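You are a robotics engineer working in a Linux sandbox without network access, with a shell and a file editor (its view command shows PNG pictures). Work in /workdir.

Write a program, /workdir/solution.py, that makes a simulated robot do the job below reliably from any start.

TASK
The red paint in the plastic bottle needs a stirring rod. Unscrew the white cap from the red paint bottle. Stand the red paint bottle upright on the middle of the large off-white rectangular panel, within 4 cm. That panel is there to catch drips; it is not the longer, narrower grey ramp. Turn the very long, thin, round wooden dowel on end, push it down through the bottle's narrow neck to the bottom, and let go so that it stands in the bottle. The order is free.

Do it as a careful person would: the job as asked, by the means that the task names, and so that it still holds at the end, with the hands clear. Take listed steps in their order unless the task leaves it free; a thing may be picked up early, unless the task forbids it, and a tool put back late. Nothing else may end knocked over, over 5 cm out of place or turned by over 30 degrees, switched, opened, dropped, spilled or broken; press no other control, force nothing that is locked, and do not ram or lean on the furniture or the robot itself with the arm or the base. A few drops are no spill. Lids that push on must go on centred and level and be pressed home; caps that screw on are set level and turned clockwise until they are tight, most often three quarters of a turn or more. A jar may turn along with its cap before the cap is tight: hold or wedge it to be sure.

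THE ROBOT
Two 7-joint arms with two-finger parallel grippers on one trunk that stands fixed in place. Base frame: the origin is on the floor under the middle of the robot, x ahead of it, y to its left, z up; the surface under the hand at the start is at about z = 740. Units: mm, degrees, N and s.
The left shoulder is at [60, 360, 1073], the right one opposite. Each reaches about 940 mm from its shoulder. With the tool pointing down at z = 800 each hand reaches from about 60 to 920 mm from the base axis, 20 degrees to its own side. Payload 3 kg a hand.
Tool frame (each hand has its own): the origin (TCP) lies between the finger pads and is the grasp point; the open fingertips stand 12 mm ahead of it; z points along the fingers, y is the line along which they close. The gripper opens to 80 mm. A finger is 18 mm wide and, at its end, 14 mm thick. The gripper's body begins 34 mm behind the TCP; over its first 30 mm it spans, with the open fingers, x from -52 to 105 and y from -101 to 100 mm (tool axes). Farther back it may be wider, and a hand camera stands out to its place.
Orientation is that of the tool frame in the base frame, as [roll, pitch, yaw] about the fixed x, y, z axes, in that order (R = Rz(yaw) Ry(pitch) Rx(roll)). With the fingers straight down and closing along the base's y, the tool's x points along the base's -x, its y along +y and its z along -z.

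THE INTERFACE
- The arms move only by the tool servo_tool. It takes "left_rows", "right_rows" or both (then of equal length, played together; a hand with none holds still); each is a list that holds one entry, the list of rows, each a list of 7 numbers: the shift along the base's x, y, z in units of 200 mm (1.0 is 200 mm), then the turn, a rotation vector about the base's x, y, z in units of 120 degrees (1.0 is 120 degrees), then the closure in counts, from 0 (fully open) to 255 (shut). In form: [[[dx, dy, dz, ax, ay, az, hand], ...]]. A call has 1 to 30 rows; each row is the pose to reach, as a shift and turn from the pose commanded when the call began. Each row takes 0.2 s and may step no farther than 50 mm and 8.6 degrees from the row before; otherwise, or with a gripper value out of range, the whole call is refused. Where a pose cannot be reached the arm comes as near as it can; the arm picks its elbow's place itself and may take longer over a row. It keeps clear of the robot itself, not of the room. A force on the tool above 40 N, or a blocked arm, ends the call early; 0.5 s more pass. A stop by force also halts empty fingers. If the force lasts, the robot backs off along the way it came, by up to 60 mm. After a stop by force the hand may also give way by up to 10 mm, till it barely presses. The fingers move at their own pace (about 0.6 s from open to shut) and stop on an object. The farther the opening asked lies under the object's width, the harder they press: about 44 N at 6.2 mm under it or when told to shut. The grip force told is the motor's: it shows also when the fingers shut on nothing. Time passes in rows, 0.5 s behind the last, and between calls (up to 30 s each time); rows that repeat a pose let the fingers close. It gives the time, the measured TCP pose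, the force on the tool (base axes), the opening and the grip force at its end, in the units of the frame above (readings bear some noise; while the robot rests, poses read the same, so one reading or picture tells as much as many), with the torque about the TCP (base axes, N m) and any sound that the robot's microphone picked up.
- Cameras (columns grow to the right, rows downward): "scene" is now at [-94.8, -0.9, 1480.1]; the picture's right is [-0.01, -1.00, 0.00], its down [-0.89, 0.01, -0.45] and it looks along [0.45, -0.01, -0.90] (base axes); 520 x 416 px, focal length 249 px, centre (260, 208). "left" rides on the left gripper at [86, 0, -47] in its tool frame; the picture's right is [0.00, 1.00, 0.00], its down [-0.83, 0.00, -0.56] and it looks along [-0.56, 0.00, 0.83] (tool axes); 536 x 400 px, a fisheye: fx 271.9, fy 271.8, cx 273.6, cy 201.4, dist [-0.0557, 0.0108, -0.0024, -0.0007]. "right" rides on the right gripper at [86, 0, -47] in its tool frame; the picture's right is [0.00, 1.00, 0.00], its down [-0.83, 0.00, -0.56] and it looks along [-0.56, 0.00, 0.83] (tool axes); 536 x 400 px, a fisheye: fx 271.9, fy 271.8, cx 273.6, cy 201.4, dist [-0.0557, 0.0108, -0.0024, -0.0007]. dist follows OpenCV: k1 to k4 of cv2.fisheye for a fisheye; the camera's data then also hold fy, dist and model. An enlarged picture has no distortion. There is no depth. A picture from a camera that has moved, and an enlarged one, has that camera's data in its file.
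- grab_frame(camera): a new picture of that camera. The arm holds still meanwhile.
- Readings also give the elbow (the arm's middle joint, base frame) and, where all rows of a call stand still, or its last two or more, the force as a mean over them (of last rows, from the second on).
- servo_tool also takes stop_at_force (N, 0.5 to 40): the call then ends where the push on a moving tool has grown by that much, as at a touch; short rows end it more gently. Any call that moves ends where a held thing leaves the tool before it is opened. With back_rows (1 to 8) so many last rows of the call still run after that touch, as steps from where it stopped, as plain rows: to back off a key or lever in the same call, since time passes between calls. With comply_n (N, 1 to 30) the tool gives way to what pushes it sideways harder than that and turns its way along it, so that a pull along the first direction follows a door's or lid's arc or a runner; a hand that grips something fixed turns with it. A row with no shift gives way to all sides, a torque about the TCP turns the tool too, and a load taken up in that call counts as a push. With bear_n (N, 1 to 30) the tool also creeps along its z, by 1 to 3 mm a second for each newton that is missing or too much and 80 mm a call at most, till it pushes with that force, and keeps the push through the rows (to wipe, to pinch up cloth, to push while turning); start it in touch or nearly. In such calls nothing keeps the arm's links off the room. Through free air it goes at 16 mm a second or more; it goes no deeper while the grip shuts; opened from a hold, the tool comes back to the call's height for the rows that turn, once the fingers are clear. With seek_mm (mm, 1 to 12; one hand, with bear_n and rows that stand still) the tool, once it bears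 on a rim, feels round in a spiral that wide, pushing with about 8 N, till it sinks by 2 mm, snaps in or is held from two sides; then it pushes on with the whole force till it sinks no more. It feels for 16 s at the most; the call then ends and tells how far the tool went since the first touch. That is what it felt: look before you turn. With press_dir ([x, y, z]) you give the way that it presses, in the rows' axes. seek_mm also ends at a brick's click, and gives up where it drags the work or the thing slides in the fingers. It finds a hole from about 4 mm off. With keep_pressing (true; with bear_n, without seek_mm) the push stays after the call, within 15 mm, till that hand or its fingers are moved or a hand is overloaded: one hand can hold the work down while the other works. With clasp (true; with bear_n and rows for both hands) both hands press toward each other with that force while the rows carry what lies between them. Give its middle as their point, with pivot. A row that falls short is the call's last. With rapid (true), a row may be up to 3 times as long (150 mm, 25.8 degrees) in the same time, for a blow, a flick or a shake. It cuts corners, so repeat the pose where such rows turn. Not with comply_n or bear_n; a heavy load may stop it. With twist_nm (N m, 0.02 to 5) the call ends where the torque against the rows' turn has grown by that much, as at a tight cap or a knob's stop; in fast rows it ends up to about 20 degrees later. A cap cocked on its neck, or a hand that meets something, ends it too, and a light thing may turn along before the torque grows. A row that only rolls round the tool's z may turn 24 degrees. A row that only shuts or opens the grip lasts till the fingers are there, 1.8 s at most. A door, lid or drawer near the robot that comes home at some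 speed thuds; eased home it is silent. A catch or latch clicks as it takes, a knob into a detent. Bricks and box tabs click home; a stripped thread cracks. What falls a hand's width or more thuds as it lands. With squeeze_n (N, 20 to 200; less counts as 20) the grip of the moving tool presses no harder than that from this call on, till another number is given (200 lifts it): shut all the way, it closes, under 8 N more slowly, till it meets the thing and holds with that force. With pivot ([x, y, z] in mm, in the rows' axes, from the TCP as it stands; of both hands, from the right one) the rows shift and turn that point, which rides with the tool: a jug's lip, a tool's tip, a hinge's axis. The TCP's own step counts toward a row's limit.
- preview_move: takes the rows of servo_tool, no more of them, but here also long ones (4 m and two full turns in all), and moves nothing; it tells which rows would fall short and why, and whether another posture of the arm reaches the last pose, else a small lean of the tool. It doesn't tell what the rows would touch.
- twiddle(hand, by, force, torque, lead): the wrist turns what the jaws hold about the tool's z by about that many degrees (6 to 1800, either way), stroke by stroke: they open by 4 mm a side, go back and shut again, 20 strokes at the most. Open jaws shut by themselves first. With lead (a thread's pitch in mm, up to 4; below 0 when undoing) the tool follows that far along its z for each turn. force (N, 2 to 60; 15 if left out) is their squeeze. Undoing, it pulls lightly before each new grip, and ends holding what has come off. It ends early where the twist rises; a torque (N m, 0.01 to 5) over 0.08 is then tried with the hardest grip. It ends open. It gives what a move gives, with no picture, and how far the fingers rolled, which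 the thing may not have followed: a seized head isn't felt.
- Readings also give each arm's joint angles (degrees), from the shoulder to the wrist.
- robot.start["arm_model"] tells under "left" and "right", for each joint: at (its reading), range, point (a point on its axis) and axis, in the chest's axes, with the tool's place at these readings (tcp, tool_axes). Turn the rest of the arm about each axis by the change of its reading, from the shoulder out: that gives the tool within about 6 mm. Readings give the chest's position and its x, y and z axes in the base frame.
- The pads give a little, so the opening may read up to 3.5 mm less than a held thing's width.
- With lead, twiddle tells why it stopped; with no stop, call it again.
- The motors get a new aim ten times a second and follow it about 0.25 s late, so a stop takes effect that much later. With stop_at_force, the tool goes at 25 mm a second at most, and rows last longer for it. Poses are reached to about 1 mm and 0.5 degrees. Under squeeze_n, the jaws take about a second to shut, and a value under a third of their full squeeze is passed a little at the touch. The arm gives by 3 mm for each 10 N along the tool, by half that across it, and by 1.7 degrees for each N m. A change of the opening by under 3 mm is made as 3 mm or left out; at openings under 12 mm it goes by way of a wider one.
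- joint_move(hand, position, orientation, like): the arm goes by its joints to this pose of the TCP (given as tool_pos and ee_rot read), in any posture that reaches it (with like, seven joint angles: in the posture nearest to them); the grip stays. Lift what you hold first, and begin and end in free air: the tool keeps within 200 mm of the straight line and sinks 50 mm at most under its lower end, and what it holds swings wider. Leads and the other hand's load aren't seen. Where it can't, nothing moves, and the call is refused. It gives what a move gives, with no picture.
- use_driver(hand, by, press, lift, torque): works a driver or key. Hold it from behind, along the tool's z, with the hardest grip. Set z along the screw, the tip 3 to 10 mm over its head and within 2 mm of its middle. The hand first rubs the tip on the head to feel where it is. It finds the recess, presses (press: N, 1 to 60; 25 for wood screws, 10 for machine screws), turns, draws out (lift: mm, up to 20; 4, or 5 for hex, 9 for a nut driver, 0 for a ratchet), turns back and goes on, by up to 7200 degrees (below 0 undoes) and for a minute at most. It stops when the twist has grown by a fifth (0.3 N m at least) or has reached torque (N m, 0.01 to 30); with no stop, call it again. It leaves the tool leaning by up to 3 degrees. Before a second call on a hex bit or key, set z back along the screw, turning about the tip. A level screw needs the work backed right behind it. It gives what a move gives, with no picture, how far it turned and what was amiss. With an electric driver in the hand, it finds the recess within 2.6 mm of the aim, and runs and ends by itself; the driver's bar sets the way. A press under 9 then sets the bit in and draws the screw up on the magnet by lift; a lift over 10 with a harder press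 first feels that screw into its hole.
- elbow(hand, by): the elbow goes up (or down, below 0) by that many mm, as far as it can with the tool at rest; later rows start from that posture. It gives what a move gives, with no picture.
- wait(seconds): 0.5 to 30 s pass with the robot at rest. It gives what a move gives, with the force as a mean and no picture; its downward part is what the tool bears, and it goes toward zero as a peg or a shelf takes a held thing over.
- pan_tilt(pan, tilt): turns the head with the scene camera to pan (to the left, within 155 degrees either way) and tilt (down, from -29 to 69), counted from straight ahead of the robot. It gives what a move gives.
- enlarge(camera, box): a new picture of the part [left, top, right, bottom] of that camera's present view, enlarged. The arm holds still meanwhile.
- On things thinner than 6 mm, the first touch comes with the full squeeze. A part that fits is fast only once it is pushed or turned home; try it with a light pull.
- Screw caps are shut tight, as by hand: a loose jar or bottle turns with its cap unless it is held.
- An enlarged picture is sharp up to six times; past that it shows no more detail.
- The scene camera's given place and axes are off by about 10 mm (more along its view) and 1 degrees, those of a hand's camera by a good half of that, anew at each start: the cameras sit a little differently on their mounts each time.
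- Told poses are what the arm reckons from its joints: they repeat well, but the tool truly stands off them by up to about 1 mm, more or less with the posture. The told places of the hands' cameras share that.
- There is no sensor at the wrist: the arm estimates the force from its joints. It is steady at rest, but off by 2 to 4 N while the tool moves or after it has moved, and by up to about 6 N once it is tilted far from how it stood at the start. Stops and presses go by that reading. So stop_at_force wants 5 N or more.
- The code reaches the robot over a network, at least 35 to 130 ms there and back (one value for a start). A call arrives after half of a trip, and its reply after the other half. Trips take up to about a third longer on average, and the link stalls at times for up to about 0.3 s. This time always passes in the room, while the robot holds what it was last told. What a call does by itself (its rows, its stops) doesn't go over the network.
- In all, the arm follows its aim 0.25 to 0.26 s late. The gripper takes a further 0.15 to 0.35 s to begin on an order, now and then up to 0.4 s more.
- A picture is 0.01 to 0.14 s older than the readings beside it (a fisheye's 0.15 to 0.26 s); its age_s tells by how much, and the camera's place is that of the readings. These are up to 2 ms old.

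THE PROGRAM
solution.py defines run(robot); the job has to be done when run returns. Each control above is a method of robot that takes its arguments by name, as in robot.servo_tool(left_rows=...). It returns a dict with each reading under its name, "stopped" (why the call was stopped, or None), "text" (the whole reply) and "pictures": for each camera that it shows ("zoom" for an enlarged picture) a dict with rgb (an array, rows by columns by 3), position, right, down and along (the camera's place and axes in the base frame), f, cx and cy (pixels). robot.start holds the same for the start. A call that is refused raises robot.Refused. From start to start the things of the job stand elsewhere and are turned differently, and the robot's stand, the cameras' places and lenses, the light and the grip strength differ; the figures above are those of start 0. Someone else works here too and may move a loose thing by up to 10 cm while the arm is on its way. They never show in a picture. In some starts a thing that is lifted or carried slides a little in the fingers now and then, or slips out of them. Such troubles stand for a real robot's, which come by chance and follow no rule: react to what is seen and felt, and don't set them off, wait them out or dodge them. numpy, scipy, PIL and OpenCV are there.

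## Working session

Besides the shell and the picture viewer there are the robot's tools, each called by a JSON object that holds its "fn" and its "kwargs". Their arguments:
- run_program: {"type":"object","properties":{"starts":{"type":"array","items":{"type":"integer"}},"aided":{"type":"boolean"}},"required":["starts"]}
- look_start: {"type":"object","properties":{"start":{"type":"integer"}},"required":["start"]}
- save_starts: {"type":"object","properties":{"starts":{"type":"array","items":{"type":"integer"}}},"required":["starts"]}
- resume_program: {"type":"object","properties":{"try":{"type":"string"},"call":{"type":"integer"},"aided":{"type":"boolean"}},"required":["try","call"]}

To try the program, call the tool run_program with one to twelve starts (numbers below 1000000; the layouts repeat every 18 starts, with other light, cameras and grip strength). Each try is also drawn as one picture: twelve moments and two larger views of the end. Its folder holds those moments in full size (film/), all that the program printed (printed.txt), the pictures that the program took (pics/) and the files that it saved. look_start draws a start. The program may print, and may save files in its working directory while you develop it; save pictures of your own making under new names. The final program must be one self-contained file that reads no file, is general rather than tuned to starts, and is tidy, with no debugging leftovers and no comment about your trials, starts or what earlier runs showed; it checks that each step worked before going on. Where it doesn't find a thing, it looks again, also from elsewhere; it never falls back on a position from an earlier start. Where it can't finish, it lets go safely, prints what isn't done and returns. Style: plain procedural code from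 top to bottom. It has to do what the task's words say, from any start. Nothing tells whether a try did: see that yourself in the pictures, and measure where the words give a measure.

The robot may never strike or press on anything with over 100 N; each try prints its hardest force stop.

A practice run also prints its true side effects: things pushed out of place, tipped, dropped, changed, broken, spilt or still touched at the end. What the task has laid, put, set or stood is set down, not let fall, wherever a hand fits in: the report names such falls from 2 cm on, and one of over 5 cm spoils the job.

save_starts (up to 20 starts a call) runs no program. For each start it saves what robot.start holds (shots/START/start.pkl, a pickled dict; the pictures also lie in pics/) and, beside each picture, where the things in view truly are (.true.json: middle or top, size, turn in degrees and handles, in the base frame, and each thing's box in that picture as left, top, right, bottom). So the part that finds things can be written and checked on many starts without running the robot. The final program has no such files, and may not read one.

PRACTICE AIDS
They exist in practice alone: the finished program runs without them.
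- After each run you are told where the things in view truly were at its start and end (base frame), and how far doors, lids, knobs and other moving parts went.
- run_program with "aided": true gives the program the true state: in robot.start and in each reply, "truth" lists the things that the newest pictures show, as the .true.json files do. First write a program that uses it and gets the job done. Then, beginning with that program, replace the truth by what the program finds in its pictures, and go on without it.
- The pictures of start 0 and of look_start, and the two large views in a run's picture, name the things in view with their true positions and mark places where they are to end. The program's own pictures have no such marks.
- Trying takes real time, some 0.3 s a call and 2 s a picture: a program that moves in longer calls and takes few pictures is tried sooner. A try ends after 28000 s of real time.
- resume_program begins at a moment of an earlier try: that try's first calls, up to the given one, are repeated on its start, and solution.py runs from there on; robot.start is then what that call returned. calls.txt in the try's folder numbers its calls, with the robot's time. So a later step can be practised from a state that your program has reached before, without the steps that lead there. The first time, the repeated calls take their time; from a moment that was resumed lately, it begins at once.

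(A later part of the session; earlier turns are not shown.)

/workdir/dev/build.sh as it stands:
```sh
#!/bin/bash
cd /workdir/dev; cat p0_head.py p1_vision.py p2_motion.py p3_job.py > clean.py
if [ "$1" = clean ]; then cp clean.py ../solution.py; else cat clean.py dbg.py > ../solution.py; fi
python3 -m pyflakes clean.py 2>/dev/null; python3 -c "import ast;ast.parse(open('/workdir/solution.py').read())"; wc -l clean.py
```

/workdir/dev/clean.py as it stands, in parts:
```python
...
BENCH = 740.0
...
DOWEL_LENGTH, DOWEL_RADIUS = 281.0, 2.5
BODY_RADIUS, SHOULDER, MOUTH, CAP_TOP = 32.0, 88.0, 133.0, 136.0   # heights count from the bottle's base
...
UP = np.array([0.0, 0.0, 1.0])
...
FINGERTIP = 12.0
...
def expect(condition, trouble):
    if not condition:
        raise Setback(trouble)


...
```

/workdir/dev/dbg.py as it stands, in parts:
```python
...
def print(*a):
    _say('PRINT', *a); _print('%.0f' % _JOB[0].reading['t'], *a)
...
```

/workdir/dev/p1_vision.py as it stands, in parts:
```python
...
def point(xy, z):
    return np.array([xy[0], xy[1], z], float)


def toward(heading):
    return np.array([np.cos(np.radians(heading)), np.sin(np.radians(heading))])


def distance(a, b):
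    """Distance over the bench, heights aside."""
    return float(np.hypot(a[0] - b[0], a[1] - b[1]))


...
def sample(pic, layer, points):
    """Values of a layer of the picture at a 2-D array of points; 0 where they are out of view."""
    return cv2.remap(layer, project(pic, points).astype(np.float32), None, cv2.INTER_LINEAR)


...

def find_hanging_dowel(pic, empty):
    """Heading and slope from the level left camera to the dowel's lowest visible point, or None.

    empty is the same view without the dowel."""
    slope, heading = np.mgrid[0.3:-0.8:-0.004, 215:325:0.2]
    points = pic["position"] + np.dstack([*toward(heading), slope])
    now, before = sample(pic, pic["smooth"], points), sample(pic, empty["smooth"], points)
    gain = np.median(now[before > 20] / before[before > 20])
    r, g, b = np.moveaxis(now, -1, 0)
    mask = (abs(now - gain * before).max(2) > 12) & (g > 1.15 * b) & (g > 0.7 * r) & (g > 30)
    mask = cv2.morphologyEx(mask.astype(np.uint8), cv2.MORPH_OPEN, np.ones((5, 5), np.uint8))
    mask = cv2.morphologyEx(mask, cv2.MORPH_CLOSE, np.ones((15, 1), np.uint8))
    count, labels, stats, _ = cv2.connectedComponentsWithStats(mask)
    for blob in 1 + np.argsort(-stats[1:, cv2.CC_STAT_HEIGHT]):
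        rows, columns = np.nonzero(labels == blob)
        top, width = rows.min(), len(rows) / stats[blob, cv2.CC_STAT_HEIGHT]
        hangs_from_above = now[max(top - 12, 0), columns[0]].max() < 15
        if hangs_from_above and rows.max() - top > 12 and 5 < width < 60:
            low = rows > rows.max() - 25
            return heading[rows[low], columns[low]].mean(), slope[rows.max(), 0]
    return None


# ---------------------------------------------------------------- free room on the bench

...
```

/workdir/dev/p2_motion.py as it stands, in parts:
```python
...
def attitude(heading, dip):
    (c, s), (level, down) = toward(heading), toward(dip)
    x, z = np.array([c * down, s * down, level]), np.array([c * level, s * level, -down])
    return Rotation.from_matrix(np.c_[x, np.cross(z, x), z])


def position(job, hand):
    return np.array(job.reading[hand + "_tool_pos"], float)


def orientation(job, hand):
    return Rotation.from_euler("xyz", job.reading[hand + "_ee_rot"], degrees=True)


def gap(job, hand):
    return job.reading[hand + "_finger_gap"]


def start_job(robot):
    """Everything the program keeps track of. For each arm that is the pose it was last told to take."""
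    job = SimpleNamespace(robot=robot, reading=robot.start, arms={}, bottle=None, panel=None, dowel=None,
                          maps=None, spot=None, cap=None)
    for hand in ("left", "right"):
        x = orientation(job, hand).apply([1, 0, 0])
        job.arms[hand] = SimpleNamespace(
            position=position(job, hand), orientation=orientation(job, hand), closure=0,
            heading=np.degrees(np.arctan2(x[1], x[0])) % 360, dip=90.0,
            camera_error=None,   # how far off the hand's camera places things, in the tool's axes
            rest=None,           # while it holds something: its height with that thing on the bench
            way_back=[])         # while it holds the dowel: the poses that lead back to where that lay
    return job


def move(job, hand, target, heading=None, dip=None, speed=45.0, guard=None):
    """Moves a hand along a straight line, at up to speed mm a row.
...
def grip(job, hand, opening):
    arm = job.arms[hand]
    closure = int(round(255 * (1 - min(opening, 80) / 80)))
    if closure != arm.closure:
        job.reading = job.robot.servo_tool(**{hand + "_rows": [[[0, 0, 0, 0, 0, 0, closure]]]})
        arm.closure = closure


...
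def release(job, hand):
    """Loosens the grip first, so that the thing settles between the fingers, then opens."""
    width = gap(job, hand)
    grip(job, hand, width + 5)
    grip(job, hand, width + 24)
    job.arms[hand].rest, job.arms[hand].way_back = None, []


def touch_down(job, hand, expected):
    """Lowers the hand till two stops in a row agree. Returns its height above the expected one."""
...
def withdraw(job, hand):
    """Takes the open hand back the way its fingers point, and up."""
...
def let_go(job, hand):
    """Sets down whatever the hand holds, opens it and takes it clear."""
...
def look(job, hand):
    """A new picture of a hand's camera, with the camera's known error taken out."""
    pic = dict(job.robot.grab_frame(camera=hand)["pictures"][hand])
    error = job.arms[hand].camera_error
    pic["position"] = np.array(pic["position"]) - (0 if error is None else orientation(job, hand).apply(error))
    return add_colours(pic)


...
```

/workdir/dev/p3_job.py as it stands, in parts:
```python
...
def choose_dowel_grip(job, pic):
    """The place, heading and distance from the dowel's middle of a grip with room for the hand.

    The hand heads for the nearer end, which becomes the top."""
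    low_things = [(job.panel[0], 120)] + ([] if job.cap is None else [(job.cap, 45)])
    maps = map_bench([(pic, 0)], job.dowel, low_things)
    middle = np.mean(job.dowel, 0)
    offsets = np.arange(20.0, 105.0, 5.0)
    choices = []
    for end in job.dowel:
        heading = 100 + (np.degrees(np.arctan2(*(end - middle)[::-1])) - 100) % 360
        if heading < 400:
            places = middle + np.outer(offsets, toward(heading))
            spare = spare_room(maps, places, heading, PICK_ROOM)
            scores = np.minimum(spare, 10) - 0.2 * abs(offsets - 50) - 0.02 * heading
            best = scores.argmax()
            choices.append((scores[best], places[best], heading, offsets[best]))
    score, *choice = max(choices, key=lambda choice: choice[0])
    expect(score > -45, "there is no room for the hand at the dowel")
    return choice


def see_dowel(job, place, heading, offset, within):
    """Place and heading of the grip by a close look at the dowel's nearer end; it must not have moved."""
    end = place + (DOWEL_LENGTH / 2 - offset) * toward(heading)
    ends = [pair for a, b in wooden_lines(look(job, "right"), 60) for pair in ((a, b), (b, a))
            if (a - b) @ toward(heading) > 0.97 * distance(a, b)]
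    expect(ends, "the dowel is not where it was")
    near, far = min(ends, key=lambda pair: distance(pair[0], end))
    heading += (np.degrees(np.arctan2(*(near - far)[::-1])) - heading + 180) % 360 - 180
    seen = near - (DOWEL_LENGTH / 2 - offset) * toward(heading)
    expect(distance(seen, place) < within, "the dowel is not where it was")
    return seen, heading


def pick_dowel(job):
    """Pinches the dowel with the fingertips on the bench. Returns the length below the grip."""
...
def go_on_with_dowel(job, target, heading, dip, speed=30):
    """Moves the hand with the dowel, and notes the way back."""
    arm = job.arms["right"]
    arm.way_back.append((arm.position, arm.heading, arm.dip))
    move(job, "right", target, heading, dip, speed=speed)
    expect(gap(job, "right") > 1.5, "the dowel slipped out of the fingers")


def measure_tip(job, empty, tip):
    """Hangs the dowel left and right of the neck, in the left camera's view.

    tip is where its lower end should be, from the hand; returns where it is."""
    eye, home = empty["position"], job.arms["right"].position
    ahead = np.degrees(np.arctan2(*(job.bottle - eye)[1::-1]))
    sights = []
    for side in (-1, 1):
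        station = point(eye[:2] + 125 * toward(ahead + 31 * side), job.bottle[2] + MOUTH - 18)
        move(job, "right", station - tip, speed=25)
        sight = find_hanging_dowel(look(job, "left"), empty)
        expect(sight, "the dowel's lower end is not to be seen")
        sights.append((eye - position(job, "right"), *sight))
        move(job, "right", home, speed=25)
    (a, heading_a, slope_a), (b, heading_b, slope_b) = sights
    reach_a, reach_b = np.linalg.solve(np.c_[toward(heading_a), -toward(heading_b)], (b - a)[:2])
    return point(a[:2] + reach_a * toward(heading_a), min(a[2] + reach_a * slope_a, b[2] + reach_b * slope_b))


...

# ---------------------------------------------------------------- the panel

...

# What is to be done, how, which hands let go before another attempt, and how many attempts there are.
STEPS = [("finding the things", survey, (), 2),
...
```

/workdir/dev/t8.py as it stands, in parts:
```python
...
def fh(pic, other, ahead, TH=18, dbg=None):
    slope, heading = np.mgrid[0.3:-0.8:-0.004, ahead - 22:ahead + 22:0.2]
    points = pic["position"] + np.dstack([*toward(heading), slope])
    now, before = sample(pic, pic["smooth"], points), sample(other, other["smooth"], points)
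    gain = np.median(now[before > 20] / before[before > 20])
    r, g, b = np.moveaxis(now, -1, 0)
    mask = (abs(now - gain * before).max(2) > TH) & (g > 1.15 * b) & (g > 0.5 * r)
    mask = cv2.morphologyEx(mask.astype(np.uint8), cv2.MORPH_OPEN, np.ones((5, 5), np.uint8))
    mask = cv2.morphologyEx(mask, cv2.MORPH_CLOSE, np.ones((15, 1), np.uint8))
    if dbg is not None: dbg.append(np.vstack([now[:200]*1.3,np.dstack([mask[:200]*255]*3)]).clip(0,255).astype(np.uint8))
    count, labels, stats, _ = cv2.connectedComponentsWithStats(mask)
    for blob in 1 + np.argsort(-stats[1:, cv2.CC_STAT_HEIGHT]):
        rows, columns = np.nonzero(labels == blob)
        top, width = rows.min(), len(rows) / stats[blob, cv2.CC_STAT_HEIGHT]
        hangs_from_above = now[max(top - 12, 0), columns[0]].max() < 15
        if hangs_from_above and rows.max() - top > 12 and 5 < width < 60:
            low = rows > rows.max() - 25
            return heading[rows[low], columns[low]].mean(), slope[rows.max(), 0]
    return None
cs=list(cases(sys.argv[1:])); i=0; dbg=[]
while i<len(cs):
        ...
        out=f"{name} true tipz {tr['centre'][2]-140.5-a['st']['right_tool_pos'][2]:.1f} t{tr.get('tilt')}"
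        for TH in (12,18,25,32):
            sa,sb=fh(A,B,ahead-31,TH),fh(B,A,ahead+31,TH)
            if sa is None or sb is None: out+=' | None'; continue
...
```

View /tmp/a.png

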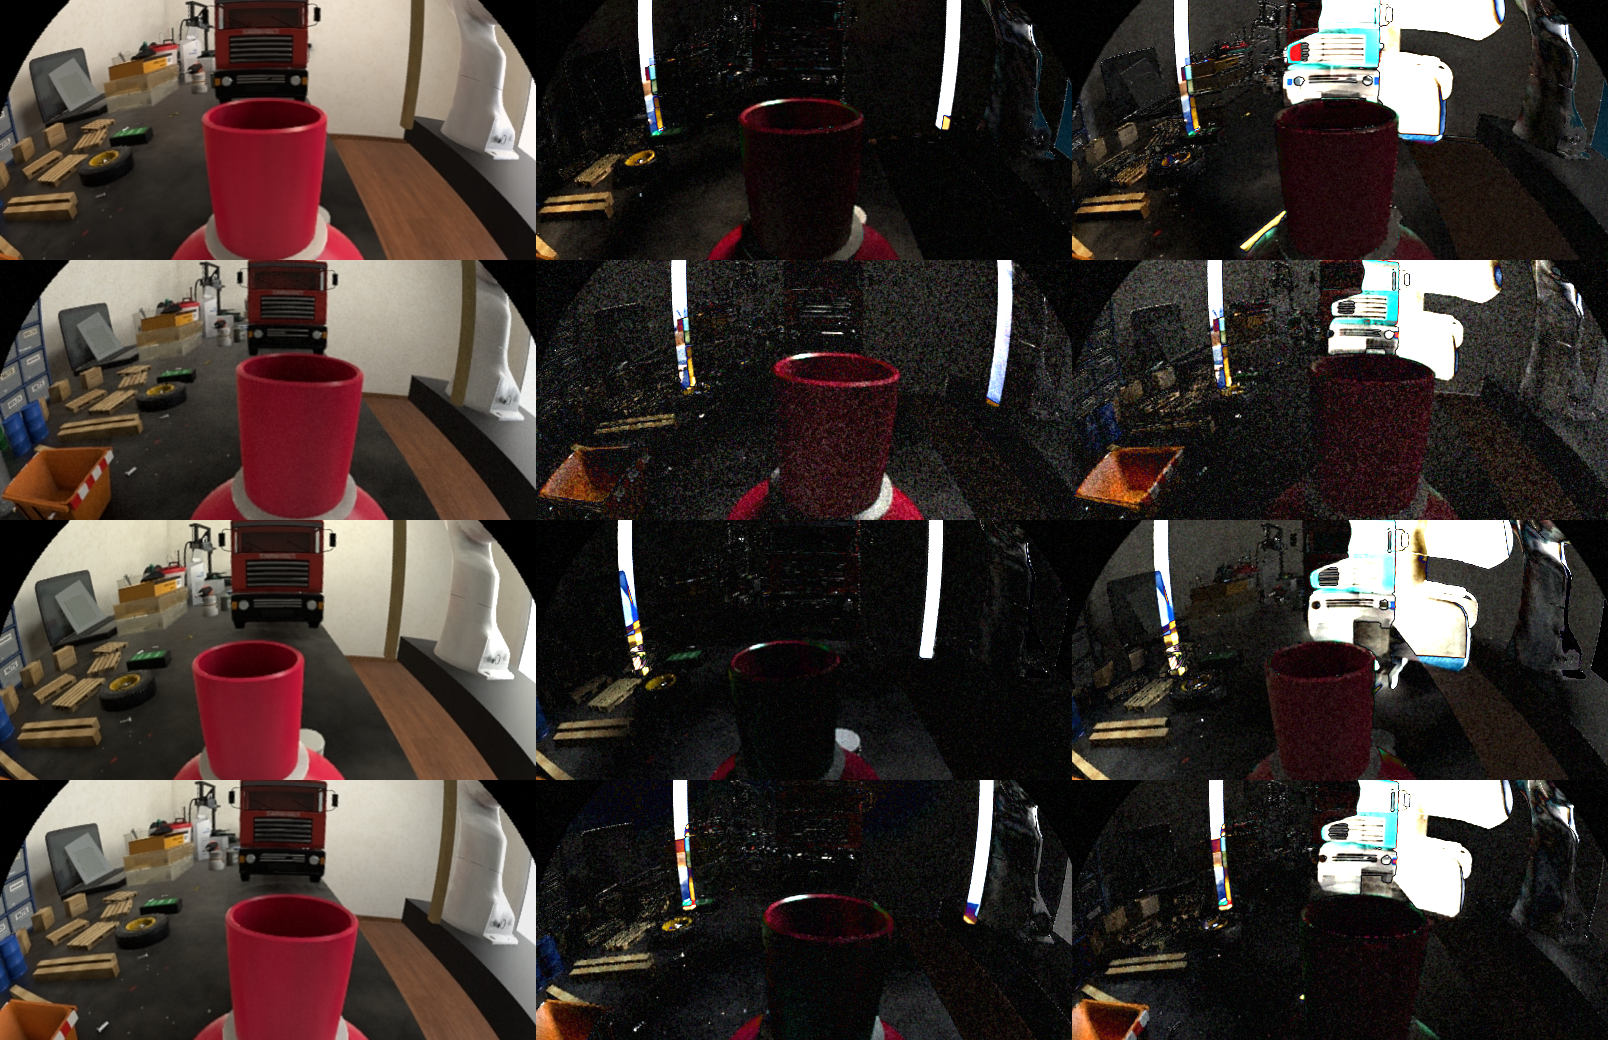

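```bash
cd /workdir/dev; python3 - <<'E'
s=open('t8.py').read()
s=s.replace("gain = np.median(now[before > 20] / before[before > 20])","bright = other['smooth'] > 80; gain = np.median(pic['smooth'][bright] / other['smooth'][bright])")
s=s.replace("mask = (abs(now - gain * before).max(2) > TH)","mask = ((abs(now - gain * before) - TH[1] * before).max(2) > TH[0])")
s=s.replace("for TH in (12,18,25,32)","for TH in THS").replace("TH==18","TH==THS[1]").replace("TH=18","TH=(8,.15)")
s=s.replace("cs=list(","THS=[(8,.1),(8,.2),(6,.3),(12,.2)]\ncs=list(")
open('t8.py','w').write(s)
E
python3 t8.py 013 014 015 | sed 's/np.float64//g'
```

```text
013_start1 true tipz -191.7 t0 |  8.4 20.4 -189.2 -208.4 |  6.8 17.9 -190.1 -206.6 |  6.2 17.2 -186.7 -206.8 |  5.1 15.6 -189.1 -207.2
      stands | 1.2 -3.7 | 1.2 -3.7 | 1.2 -3.7 | 1.2 -3.7  neg: None None
013_start4 true tipz -192.1 t0 |  0.8 10.5 -191.5 -191.9 |  0.8 10.6 -191.5 -191.9 |  0.8 10.7 -191.5 -191.9 |  0.8 10.7 -191.5 -191.4
      stands | 0.3 -0.5 | 0.3 -0.5 | 0.3 -0.5 | 0.2 -0.5  neg: None None
014_start13 true tipz -192.0 t0 | 19.8 44.4 -181.0 -217.5 | 19.7 44.3 -181.0 -217.1 | 19.7 44.3 -181.0 -217.1 | 19.8 44.4 -181.0 -217.1
      stands | 0.1 -2.8 | 0.1 -2.8 | 0.1 -2.8 | 0.1 -2.8  neg: None None
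014_start14 true tipz -192.0 t0 |  9.5 33.0 -186.6 -228.4 |  9.4 32.6 -186.7 -228.0 |  9.4 32.4 -186.7 -228.1 | -1.6  6.7 -192.0 -218.7
      stands | 0.7 -0.3 | 0.6 -0.3 | 0.6 -0.3 | 0.6 -0.3  neg: None None
014_start17 true tipz -195.1 t3 | -3.0 55.9 -212.8 -207.8 | -8.1 51.5 -216.6 -199.6 | -8.0 51.1 -216.3 -199.7 |  6.7 31.0 -190.1 -211.0
      stands | 0.1 -2.8 | 0.1 -2.8 | 0.1 -2.8 | 0.1 -2.8  neg: ((263.22413916206455), (0.08399999999999999)) ((272.567370363776), (0.08399999999999999))
014_start7 true tipz -192.1 t1 | 22.9 49.9 -185.2 -223.9 | -0.4 16.9 -193.6 -202.3 | -0.6 16.4 -193.7 -192.0 | -0.3 16.8 -193.6 -202.3
      stands | 0.5 0.0 | 0.5 0.0 | 0.5 0.0 | 0.5 0.0  neg: None ((276.7095442339623), (0.07999999999999999))
014_start8 true tipz -191.7 t2 |  7.0 60.9 -225.8 -227.2 |  8.3 59.0 -222.1 -229.0 | -19.4 38.6 -248.0 -174.3 |  8.7 59.3 -221.7 -229.0
      stands | 5.5 -2.2 | 5.5 -2.2 | 5.5 -2.2 | 5.5 -2.2  neg: None None
014_start9 true tipz -191.7 t0 | -11.4 49.6 -219.7 -202.2 | -15.9 45.0 -223.0 -202.3 | -13.2 47.7 -220.8 -195.2 | -13.8 47.0 -221.3 -195.3
      stands | 0.4 -1.8 | 0.4 -1.8 | 0.4 -1.8 | 0.3 -1.8  neg: None None
015_start0 true tipz -193.4 t1 | 11.1 30.3 -193.9 -218.6 | 11.5 30.5 -190.1 -217.7 | 11.5 30.7 -190.0 -216.7 | 11.9 30.3 -190.1 -217.0
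      stands | 0.9 -2.7 | 0.9 -2.7 | 0.9 -2.7 | 0.9 -2.7  neg: None ((264.26945428737884), (0.06799999999999998))
015_start10 true tipz -191.3 t0 |  0.9 10.5 -192.4 -191.3 |  0.9 10.5 -192.4 -190.8 |  0.9 10.7 -192.4 -190.8 |  0.9 10.5 -192.4 -190.8
      stands | 0.2 -0.6 | 0.2 -0.6 | 0.2 -0.6 | 0.2 -0.6  neg: None None
015_start11 true tipz -190.9 t0 |  1.5 10.8 -191.4 -191.4 |  1.5 10.7 -191.4 -189.4 |  1.6 10.6 -190.9 -189.4 |  1.6 10.6 -190.9 -189.4
      stands | 1.7 -1.2 | 1.7 -1.2 | 1.7 -1.2 | 1.7 -1.2  neg: None ((278.8583438931772), (0.08399999999999999))
015_start12 true tipz -192.6 t1 | 23.3 46.5 -181.2 -241.3 | 14.9 33.5 -186.6 -203.0 | 14.7 33.4 -186.7 -203.0 | 15.0 34.0 -186.4 -202.9
      stands | 5.5 -3.5 | 5.5 -3.5 | 5.5 -3.5 | 5.5 -3.5  neg: None None
015_start15 true tipz -187.9 t0 | 20.5 42.1 -181.0 -216.8 |  3.1 17.2 -187.3 -198.4 |  3.0 16.8 -187.4 -198.0 | -2.9  9.1 -189.4 -192.7
      stands | 0.3 -2.0 | 0.3 -2.0 | 0.3 -2.0 | 0.3 -2.0  neg: None None
015_start16 true tipz -191.7 t0 | None | 19.0 36.5 -183.9 -214.9 | 18.9 36.4 -183.9 -214.5 | 18.4 35.7 -184.1 -214.1
      stands | 0.1 -1.7 | 0.1 -1.7 | 0.1 -1.7 | 0.1 -1.7  neg: ((273.8635347960639), (0.07599999999999998)) None
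015_start2 true tipz -191.8 t0 |  0.4 10.4 -192.4 -190.8 |  0.7 10.6 -192.3 -190.8 |  0.9 10.9 -192.2 -190.7 |  0.8 10.9 -192.2 -190.2
015_start2 true tipz -190.4 t0 | None | 18.0 38.5 -182.6 -220.6 | 18.0 38.5 -182.6 -220.6 | 17.6 37.9 -182.8 -220.2
015_start2 true tipz -191.3 t0 | None | 17.4 37.0 -183.3 -221.8 | 15.0 33.0 -184.5 -215.1 | 15.1 33.1 -184.5 -215.1
      stands | 5.8 -2.6 | 5.8 -2.6 | 5.8 -2.6 | 5.8 -2.6  neg: None None
015_start3 true tipz -191.6 t1 | -39.9 17.8 -262.4 -148.5 | -19.7 -32.4 -189.8 -145.1 | -19.8 -32.3 -189.8 -144.5 | -19.7 -32.4 -189.8 -145.1
      stands | 1.2 -4.2 | 1.2 -4.2 | 1.2 -4.2 | 1.2 -4.2  neg: ((270.44733150297367), (-0.312)) ((290.46936529521946), (0.02799999999999997))
015_start5 true tipz -190.8 t0 | None |  1.1 57.5 -215.9 -198.6 | -19.0 42.2 -233.1 -152.8 |  0.4 57.0 -216.5 -197.8
      stands | 5.3 -2.9 | 5.3 -2.9 | 5.3 -2.9 | 5.3 -2.9  neg: None None
015_start6 true tipz -190.3 t0 |  0.5 12.1 -191.6 -190.6 |  0.3 12.1 -191.6 -190.6 | -0.1 11.5 -191.8 -184.2 | -0.1 11.4 -191.8 -184.3
      stands | 0.5 -2.5 | 0.5 -2.5 | 0.5 -2.5 | 0.5 -2.5  neg: None None
```

```bash
cd /workdir/dev; sed -i 's/sa,sb=fh(A,B,ahead-31,TH),fh(B,A,ahead+31,TH)/D=dbg if TH==THS[1] else None; sa,sb=fh(A,B,ahead-31,TH,D),fh(B,A,ahead+31,TH,D)/' t8.py; python3 t8.py 014 >/dev/null
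```

```text
(no output)
```

View /tmp/a.png

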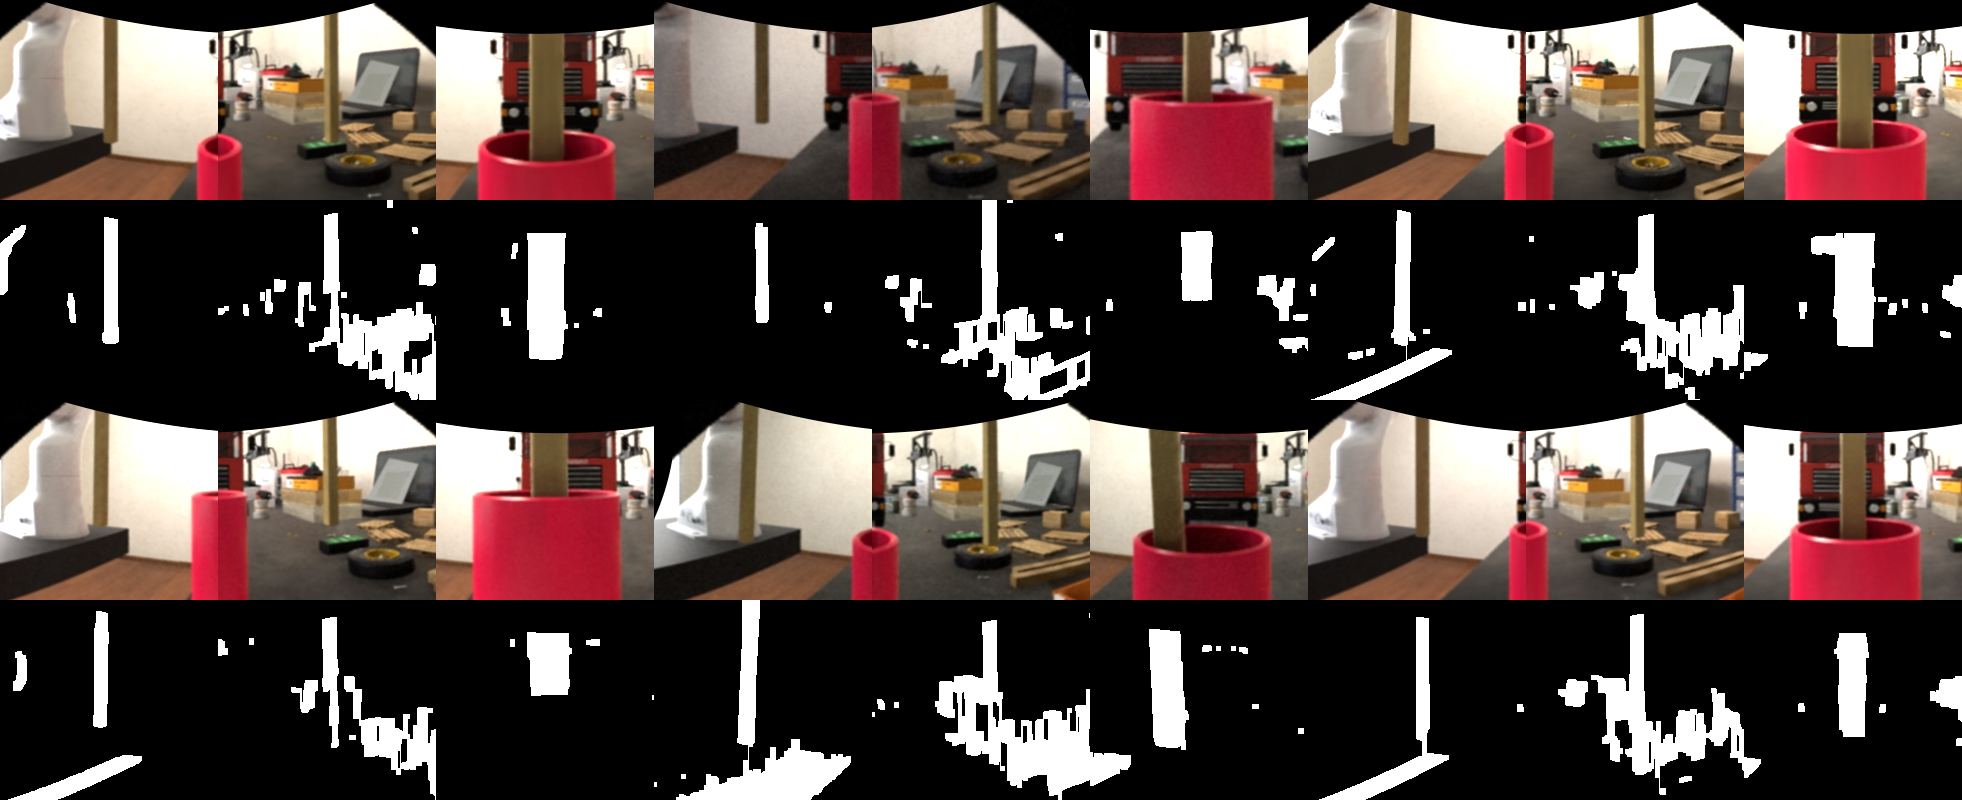

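```bash
cd /workdir/dev; sed -i 's/sample(other, other\["smooth"\], points)/sample(pic, other["smooth"], points)/' t8.py; python3 t8.py 013 014 015 | sed 's/np.float64//g'
```

```text
013_start1 true tipz -191.7 t0 |  0.6  9.9 -192.3 -198.0 |  2.5 12.2 -191.4 -188.7 |  2.3 12.2 -191.4 -188.7 |  2.3 12.3 -191.4 -188.7
      stands | 1.2 -3.7 | 1.2 -3.7 | 1.2 -3.7 | 1.2 -3.7  neg: None None
013_start4 true tipz -192.1 t0 |  0.8 10.5 -191.5 -191.9 |  0.8 10.7 -191.5 -191.4 |  0.8 10.7 -191.5 -191.4 |  0.9 10.8 -191.4 -191.4
      stands | 0.3 -0.5 | 0.3 -0.5 | 0.3 -0.5 | 0.2 -0.5  neg: None None
014_start13 true tipz -192.0 t0 |  1.1 11.0 -191.4 -191.5 |  1.4 11.6 -191.2 -190.9 |  1.7 12.2 -191.0 -190.3 |  1.7 12.1 -191.0 -190.8
      stands | 0.1 -2.8 | 0.1 -2.8 | 0.1 -2.8 | 0.1 -2.8  neg: None None
014_start14 true tipz -192.0 t0 |  1.3 13.5 -190.6 -192.4 |  1.2 13.3 -190.6 -191.9 |  1.2 13.4 -190.6 -191.4 |  1.2 13.4 -190.6 -191.4
      stands | 0.7 -0.3 | 0.6 -0.3 | 0.6 -0.3 | 0.6 -0.3  neg: None None
014_start17 true tipz -195.1 t3 | -1.2 20.7 -193.7 -194.5 | -1.1 20.8 -193.7 -194.4 | -0.3 22.0 -193.3 -193.8 | -0.3 22.0 -193.3 -193.8
      stands | 0.1 -2.8 | 0.1 -2.8 | 0.1 -2.8 | 0.1 -2.8  neg: None None
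014_start7 true tipz -192.1 t1 | -0.9 16.1 -193.3 -192.0 | -0.6 16.4 -193.2 -192.0 | -0.6 16.4 -192.8 -191.5 | -0.6 16.4 -192.8 -191.5
      stands | 0.5 0.0 | 0.5 0.0 | 0.6 0.0 | 0.6 0.0  neg: None None
014_start8 true tipz -191.7 t2 | -1.2 19.9 -191.1 -193.5 | -1.1 20.0 -188.8 -190.8 | -0.3 20.9 -188.5 -190.7 | -0.3 20.9 -188.5 -190.6
      stands | 5.5 -2.2 | 5.5 -2.2 | 5.5 -2.2 | 5.5 -2.2  neg: None None
014_start9 true tipz -191.7 t0 |  1.0  6.9 -192.3 -203.0 |  2.0  8.5 -191.9 -192.6 |  2.0  8.5 -191.9 -192.6 |  2.1  8.3 -191.9 -192.7
      stands | 0.4 -1.8 | 0.4 -1.8 | 0.4 -1.8 | 0.4 -1.8  neg: None None
015_start0 true tipz -193.4 t1 |  1.1 12.8 -192.7 -192.7 |  1.0 12.6 -192.7 -192.8 |  1.1 12.7 -192.7 -192.8 |  1.1 12.6 -192.7 -192.8
      stands | 0.9 -2.7 | 0.9 -2.7 | 0.9 -2.7 | 0.9 -2.7  neg: None None
015_start10 true tipz -191.3 t0 |  0.9 10.6 -192.4 -191.3 |  1.0 10.7 -192.4 -190.8 |  1.0 10.8 -192.4 -190.8 |  0.9 10.6 -192.4 -190.8
      stands | 0.2 -0.6 | 0.2 -0.6 | 0.2 -0.6 | 0.2 -0.6  neg: None None
015_start11 true tipz -190.9 t0 |  1.9 11.6 -191.2 -191.3 |  2.0 11.6 -191.2 -190.8 |  2.2 11.8 -190.7 -190.8 |  2.1 11.7 -190.7 -190.8
      stands | 1.7 -1.2 | 1.7 -1.2 | 1.7 -1.2 | 1.7 -1.2  neg: None None
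015_start12 true tipz -192.6 t1 | -0.2 12.7 -193.6 -190.6 | -0.1 12.7 -193.6 -190.2 | -0.3 12.4 -193.7 -190.2 | -0.3 12.4 -193.7 -190.2
      stands | 5.5 -3.5 | 5.5 -3.5 | 5.5 -3.5 | 5.5 -3.5  neg: None None
015_start15 true tipz -187.9 t0 | -0.6 11.9 -188.2 -187.9 | -0.4 12.4 -188.1 -187.4 | -0.3 12.4 -188.1 -187.4 | -0.4 12.5 -188.1 -187.4
      stands | 0.3 -2.0 | 0.3 -2.0 | 0.3 -2.0 | 0.3 -2.0  neg: None None
015_start16 true tipz -191.7 t0 | -0.1 10.8 -191.5 -191.2 |  0.0 11.3 -191.3 -190.1 |  0.5 11.7 -190.7 -190.0 |  0.4 11.9 -190.7 -190.0
      stands | 0.1 -1.7 | 0.1 -1.7 | 0.1 -1.7 | 0.1 -1.7  neg: None None
015_start2 true tipz -191.8 t0 |  0.4 10.3 -192.4 -190.8 |  0.7 10.6 -192.3 -190.8 |  1.1 11.3 -192.1 -190.7 |  1.1 11.3 -192.1 -190.1
015_start2 true tipz -190.4 t0 |  1.3 12.0 -191.3 -198.0 |  1.3 11.9 -191.3 -190.2 |  1.3 11.7 -191.4 -189.7 |  1.3 11.7 -190.9 -189.7
015_start2 true tipz -191.3 t0 |  0.8  9.8 -191.8 -199.7 |  0.8  9.6 -191.9 -190.2 |  0.7  9.8 -191.8 -190.1 |  0.8  9.6 -191.3 -190.2
      stands | 5.8 -2.6 | 5.8 -2.6 | 5.8 -2.6 | 5.8 -2.6  neg: None None
015_start3 true tipz -191.6 t1 |  0.5 11.2 -190.7 -200.2 |  1.7 13.6 -189.8 -191.9 |  1.6 13.4 -189.9 -191.9 |  1.7 13.5 -189.8 -191.9
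      stands | 1.2 -4.2 | 1.2 -4.2 | 1.2 -4.2 | 1.2 -4.2  neg: None None
015_start5 true tipz -190.8 t0 | -1.7  9.6 -193.2 -191.1 | -1.6  9.4 -193.2 -191.1 | -1.7  9.5 -193.2 -191.1 | -1.6  9.4 -193.2 -191.1
      stands | 5.3 -2.9 | 5.3 -2.9 | 5.3 -2.9 | 5.3 -2.9  neg: None None
015_start6 true tipz -190.3 t0 |  0.5 12.1 -191.6 -190.6 |  0.3 12.1 -191.6 -190.6 | -0.0 11.5 -191.8 -184.3 | -0.0 11.4 -191.8 -184.3
      stands | 0.5 -2.5 | 0.5 -2.5 | 0.5 -2.5 | 0.5 -2.5  neg: None None
```

```bash
cd /workdir/dev; python3 - <<'E'
s=open('p1_vision.py').read()
a=s.index('def find_hanging_dowel'); b=s.index('# ---------------------------------------------------------------- free room')
s=s[:a]+'''def find_hanging_dowel(pic, other, ahead):
    """Heading and slope from the level left camera to the dowel's lowest visible point, or None.

    It is looked for around the heading ahead; other is the same view with the dowel elsewhere."""
    slope, heading = np.mgrid[0.3:-0.8:-0.004, ahead - 22:ahead + 22:0.2]
    points = pic["position"] + np.dstack([*toward(heading), slope])
    bright = other["smooth"] > np.percentile(other["smooth"], 70)
    gain = np.median(pic["smooth"][bright] / other["smooth"][bright])
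    now, before = sample(pic, pic["smooth"], points), gain * sample(pic, other["smooth"], points)
    r, g, b = np.moveaxis(now, -1, 0)
    mask = (abs(now - before) > 8 + 0.2 * before).any(2) & (g > 1.15 * b) & (g > 0.5 * r)
    mask = cv2.morphologyEx(mask.astype(np.uint8), cv2.MORPH_OPEN, np.ones((5, 5), np.uint8))
    mask = cv2.morphologyEx(mask, cv2.MORPH_CLOSE, np.ones((15, 1), np.uint8))
    _, labels, stats, _ = cv2.connectedComponentsWithStats(mask)
    for blob in 1 + np.argsort(-stats[1:, cv2.CC_STAT_HEIGHT]):
        rows, columns = np.nonzero(labels == blob)
        widths = np.bincount(rows)[rows]
        width = np.sort(widths)[len(widths) // 2]
        hangs_from_above = now[max(rows[0] - 12, 0), columns[0]].max() < 15
        if hangs_from_above and rows[-1] - rows[0] > 12 and 5 < width < 60:
            clean = abs(widths - width) < 0.15 * width + 1
            line = np.polyfit(rows[clean], heading[0, columns[clean]], 1)
            return np.polyval(line, rows[-1]), slope[rows[-1], 0]
    return None


'''+s[b:]
open('p1_vision.py','w').write(s)

s=open('p2_motion.py').read()
s=s.replace("maps=None, spot=None, cap=None)","maps=None, spot=None, cap=None, empty_neck=None)")
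open('p2_motion.py','w').write(s)

s=open('p3_job.py').read()
a=s.index('def measure_tip'); b=s.index('# ---------------------------------------------------------------- the panel')
s=s[:a]+'''def measure_tip(job, tip):
    """Hangs the dowel left and right of the neck, in the left camera's view.

    tip is where its lower end should be, from the hand; returns where it is."""
    eye, home = look(job, "left")["position"], job.arms["right"].position
    headings = heading_of(job.bottle - eye) + np.array([-31, 31])
    pics, hands = [], []
    for heading in headings:
        station = point(eye[:2] + 125 * toward(heading), job.bottle[2] + MOUTH - 18)
        move(job, "right", station - tip, speed=25)
        pics.append(look(job, "left"))
        hands.append(position(job, "right"))
        move(job, "right", home, speed=25)
    job.empty_neck = pics[-1]
    sights = [find_hanging_dowel(*view) for view in zip(pics, pics[::-1], headings)]
    expect(all(sights), "the dowel's lower end is not to be seen")
    (a, b), ((heading_a, slope_a), (heading_b, slope_b)) = eye - np.array(hands), sights
    reach_a, reach_b = np.linalg.solve(np.c_[toward(heading_a), -toward(heading_b)], (b - a)[:2])
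    return point(a[:2] + reach_a * toward(heading_a), min(a[2] + reach_a * slope_a, b[2] + reach_b * slope_b))


def insert_dowel(job):
    """Turns the dowel on end, pushes it down to the bottle's bottom and lets go."""
    arm = job.arms["right"]
    grip(job, "right", 80)
    length = pick_dowel(job)
    pinch = np.array([0, FINGERTIP - DOWEL_RADIUS, 0])
    tip = pinch - length * UP
    mouth = job.bottle + MOUTH * UP
    beside = mouth + (0, -105, 20)
    move(job, "right", point(arm.position, BENCH + 40), speed=8)
    go_on_with_dowel(job, point(arm.position, 930), arm.heading, 90)
    go_on_with_dowel(job, point(beside, 980), 90, 75)
    go_on_with_dowel(job, beside - tip, 90, 0)

    tip = measure_tip(job, tip)
    dip = np.degrees(np.arctan2(tip[1] - pinch[1], -tip[2]))
    expect(abs(dip) < 25 and abs(tip[0]) < 15 and tip[2] < -150, "the dowel has shifted in the fingers")
    tip = (attitude(90, dip) * attitude(90, 0).inv()).apply(tip)
    go_on_with_dowel(job, beside - tip, 90, dip)
    go_on_with_dowel(job, mouth + 20 * UP - tip, 90, dip, speed=20)
    arm.way_back.append((arm.position, 90, dip))
    above = touch_down(job, "right", job.bottle[2] + 3.5 - tip[2])
    expect(abs(above) < 12 and gap(job, "right") > 1.5, "the dowel did not reach the bottle's bottom")
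    release(job, "right")
    withdraw(job, "right")


def dowel_stands(job):
    """Whether the left camera sees the dowel rise out of the neck."""
    if job.empty_neck is None:
        return False
    pic = look(job, "left")
    eye = pic["position"]
    sight = find_hanging_dowel(pic, job.empty_neck, heading_of(job.bottle - eye))
    if sight is None:
        return False
    low = eye + distance(eye, job.bottle) * point(toward(sight[0]), sight[1])
    return distance(low, job.bottle) < 12 and abs(low[2] - job.bottle[2] - MOUTH) < 8


def stand_dowel(job):
    if not dowel_stands(job):
        insert_dowel(job)
        expect(dowel_stands(job), "the dowel does not stand in the bottle")


'''+s[b:]
s=s.replace("heading = 100 + (np.degrees(np.arctan2(*(end - middle)[::-1])) - 100) % 360","heading = 100 + (heading_of(end - middle) - 100) % 360")
s=s.replace("heading += (np.degrees(np.arctan2(*(near - far)[::-1])) - heading + 180) % 360 - 180","heading += (heading_of(near - far) - heading + 180) % 360 - 180")
a=s.index('# What is to be done, how')
s=s[:a]+'''# What is to be done, how, which hands let go before another attempt, how many attempts there are,
# and whether the later steps need it.
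STEPS = [("finding the things", survey, (), 2, True),
         ("taking hold of the bottle", hold_bottle, ("left", "right"), 6, True),
         ("taking off the cap", remove_cap, ("right",), 3, True),
         ("standing the dowel in the bottle", stand_dowel, ("right",), 6, False),
         ("standing the bottle on the panel", place_bottle, ("left",), 5, True)]


def free_hands(job, hands):
    for hand in hands:
        for _ in range(3):
            try:
                let_go(job, hand)
                break
            except (Setback, job.robot.Refused):
                continue


def attempt(job, step, hands, attempts):
    """Does a step, starting it afresh after a setback. Tells whether it worked in the end."""
    for _ in range(attempts):
        try:
            step(job)
            return True
        except (Setback, job.robot.Refused) as setback:
            print(f"Setback: {setback}.")
            free_hands(job, hands)
    return False


def run(robot):
    job = start_job(robot)
    undone = [name for name, *_ in STEPS]
    for name, step, hands, attempts, needed in STEPS:
        if attempt(job, step, hands, attempts):
            undone.remove(name)
        elif needed:
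            free_hands(job, ("right", "left"))
            break
    print(f"Not done: {', '.join(undone)}." if undone else "The open bottle stands on the panel with the dowel in it.")
'''
open('p3_job.py','w').write(s)

s=open('p1_vision.py').read()
s=s.replace('''def distance(a, b):''','''def heading_of(way):
    return np.degrees(np.arctan2(way[1], way[0])) % 360


def distance(a, b):''')
open('p1_vision.py','w').write(s)
s=open('p2_motion.py').read()
s=s.replace('''        x = orientation(job, hand).apply([1, 0, 0])
''','').replace("heading=np.degrees(np.arctan2(x[1], x[0])) % 360, dip=90.0,","heading=heading_of(orientation(job, hand).apply([1, 0, 0])), dip=90.0,")
open('p2_motion.py','w').write(s)
E
./build.sh; python3 - <<'E'
s=open('/workdir/dev/t8.py').read()
s=s.replace("THS=[(8,.1),(8,.2),(6,.3),(12,.2)]","THS=[0,1]\n_fh=fh\ndef fh(p,o,a,TH=1,dbg=None): return find_hanging_dowel(p,o,a) if TH else _fh(p,o,a,(8,.2))")
s=s[:s.index('n=9')]
open('/workdir/dev/t8b.py','w').write(s)
E
python3 t8b.py 013 014 015 | sed 's/np.float64//g'
```

```text
982 clean.py
013_start1 true tipz -191.7 t0 |  2.5 12.2 -191.4 -188.7 |  1.9 11.4 -191.7 -188.8
      stands | 1.2 -3.7 | 1.1 -3.7  neg: None None
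013_start4 true tipz -192.1 t0 |  0.8 10.7 -191.5 -191.4 |  0.9 10.7 -191.5 -191.9
      stands | 0.3 -0.5 | 0.3 -0.5  neg: None None
014_start13 true tipz -192.0 t0 |  1.4 11.6 -191.2 -190.9 |  1.0 11.0 -191.4 -191.0
      stands | 0.1 -2.8 | 0.0 -2.8  neg: None None
014_start14 true tipz -192.0 t0 |  1.2 13.3 -190.6 -191.9 |  1.4 13.7 -190.5 -191.4
      stands | 0.6 -0.3 | 0.6 -0.3  neg: None None
014_start17 true tipz -195.1 t3 | -1.1 20.8 -193.7 -194.4 | -1.1 21.0 -193.6 -194.4
      stands | 0.1 -2.8 | 0.1 -2.8  neg: None None
014_start7 true tipz -192.1 t1 | -0.6 16.4 -193.2 -192.0 | -1.4 15.3 -193.5 -192.1
      stands | 0.5 0.0 | 0.6 0.0  neg: None None
014_start8 true tipz -191.7 t2 | -1.1 20.0 -188.8 -190.8 | -1.2 20.1 -188.8 -190.7
      stands | 5.5 -2.2 | 5.4 -2.2  neg: None None
014_start9 true tipz -191.7 t0 |  2.0  8.5 -191.9 -192.6 |  1.9  7.9 -192.0 -192.7
      stands | 0.4 -1.8 | 0.4 -1.8  neg: None None
015_start0 true tipz -193.4 t1 |  1.0 12.6 -192.7 -192.8 |  0.6 12.1 -192.9 -192.8
      stands | 0.9 -2.7 | 0.9 -2.7  neg: None None
015_start10 true tipz -191.3 t0 |  1.0 10.7 -192.4 -190.8 |  0.9 10.6 -192.4 -190.8
      stands | 0.2 -0.6 | 0.2 -0.6  neg: None None
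015_start11 true tipz -190.9 t0 |  2.0 11.6 -191.2 -190.8 |  2.0 11.5 -190.7 -190.8
      stands | 1.7 -1.2 | 1.7 -1.2  neg: None None
015_start12 true tipz -192.6 t1 | -0.1 12.7 -193.6 -190.2 | -0.3 12.5 -193.6 -190.2
      stands | 5.5 -3.5 | 5.5 -3.5  neg: None None
015_start15 true tipz -187.9 t0 | -0.4 12.4 -188.1 -187.4 | -1.2 11.5 -188.3 -187.5
      stands | 0.3 -2.0 | 0.4 -2.0  neg: None None
015_start16 true tipz -191.7 t0 |  0.0 11.3 -191.3 -190.1 | -0.4 10.5 -191.5 -190.2
      stands | 0.1 -1.7 | 0.0 -1.7  neg: None None
015_start2 true tipz -191.8 t0 |  0.7 10.6 -192.3 -190.8 |  0.4 10.4 -192.4 -190.8
015_start2 true tipz -190.4 t0 |  1.3 11.9 -191.3 -190.2 |  0.6 10.8 -191.7 -190.3
015_start2 true tipz -191.3 t0 |  0.8  9.6 -191.9 -190.2 |  0.1  8.6 -192.2 -190.3
      stands | 5.8 -2.6 | 5.6 -2.6  neg: None None
015_start3 true tipz -191.6 t1 |  1.7 13.6 -189.8 -191.9 |  1.4 13.0 -190.0 -191.9
      stands | 1.2 -4.2 | 1.2 -4.2  neg: None None
015_start5 true tipz -190.8 t0 | -1.6  9.4 -193.2 -191.1 | -1.6  9.5 -193.2 -191.1
      stands | 5.3 -2.9 | 5.5 -2.9  neg: None None
015_start6 true tipz -190.3 t0 |  0.3 12.1 -191.6 -190.6 |  0.3 11.8 -191.6 -190.6
      stands | 0.5 -2.5 | 0.5 -2.5  neg: None None
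```

```bash
cd /workdir/dev; sed -i 's/expect(abs(above) < 12 and gap(job, "right") > 1.5/expect(-12 < above < 50 and gap(job, "right") > 1.5/' p3_job.py
cat > faults.py <<'E'

# ======== development only: lets things go on purpose, to exercise the recovery ========
import random as _rnd
_rnd.seed(_time.time_ns())
_FAULTS = {'capcarry': _rnd.choice([1, 2, 2, 3]), 'side': _rnd.randint(1, 6), 'cap': _rnd.choice([0, 0, 1, 2]), 'dowel': _rnd.randint(1, 11)}
_N = {}
_move = move
def move(job, hand, *a, **k):
    r = _move(job, hand, *a, **k)
    who = _ins.stack()[1].function; arm = job.arms[hand]; g = gap(job, hand); kind = None
    if arm.closure == 255:
        if who == 'carry': kind = 'capcarry' if arm.dip > 45 else 'side'
        elif who == 'put_cap_down': kind = 'cap'
        elif who in ('insert_dowel', 'go_on_with_dowel', 'measure_tip') or (who == 'touch_down' and arm.dip < 45 and hand == 'right'): kind = 'dowel'
    if kind:
        _N[kind] = _N.get(kind, 0) + 1
        if _N[kind] == _FAULTS[kind]:
            print('FAULT', kind, _N[kind], who, position(job, hand))
            job.robot.servo_tool(**{hand + '_rows': [[[0] * 6 + [int(255 * (1 - (g + 6) / 80))]] * 4]})
            job.reading = job.robot.servo_tool(**{hand + '_rows': [[[0] * 6 + [255]]]})
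    return r
E
cat > build.sh <<'E'
#!/bin/bash
cd /workdir/dev; cat p0_head.py p1_vision.py p2_motion.py p3_job.py > clean.py
if [ "$1" = clean ]; then cp clean.py ../solution.py; elif [ "$1" = faults ]; then cat clean.py dbg.py faults.py > ../solution.py; else cat clean.py dbg.py > ../solution.py; fi
python3 -m pyflakes clean.py 2>/dev/null; python3 -c "import ast;ast.parse(open('/workdir/solution.py').read())"; wc -l clean.py
E
./build.sh faults
```

```text
982 clean.py
```

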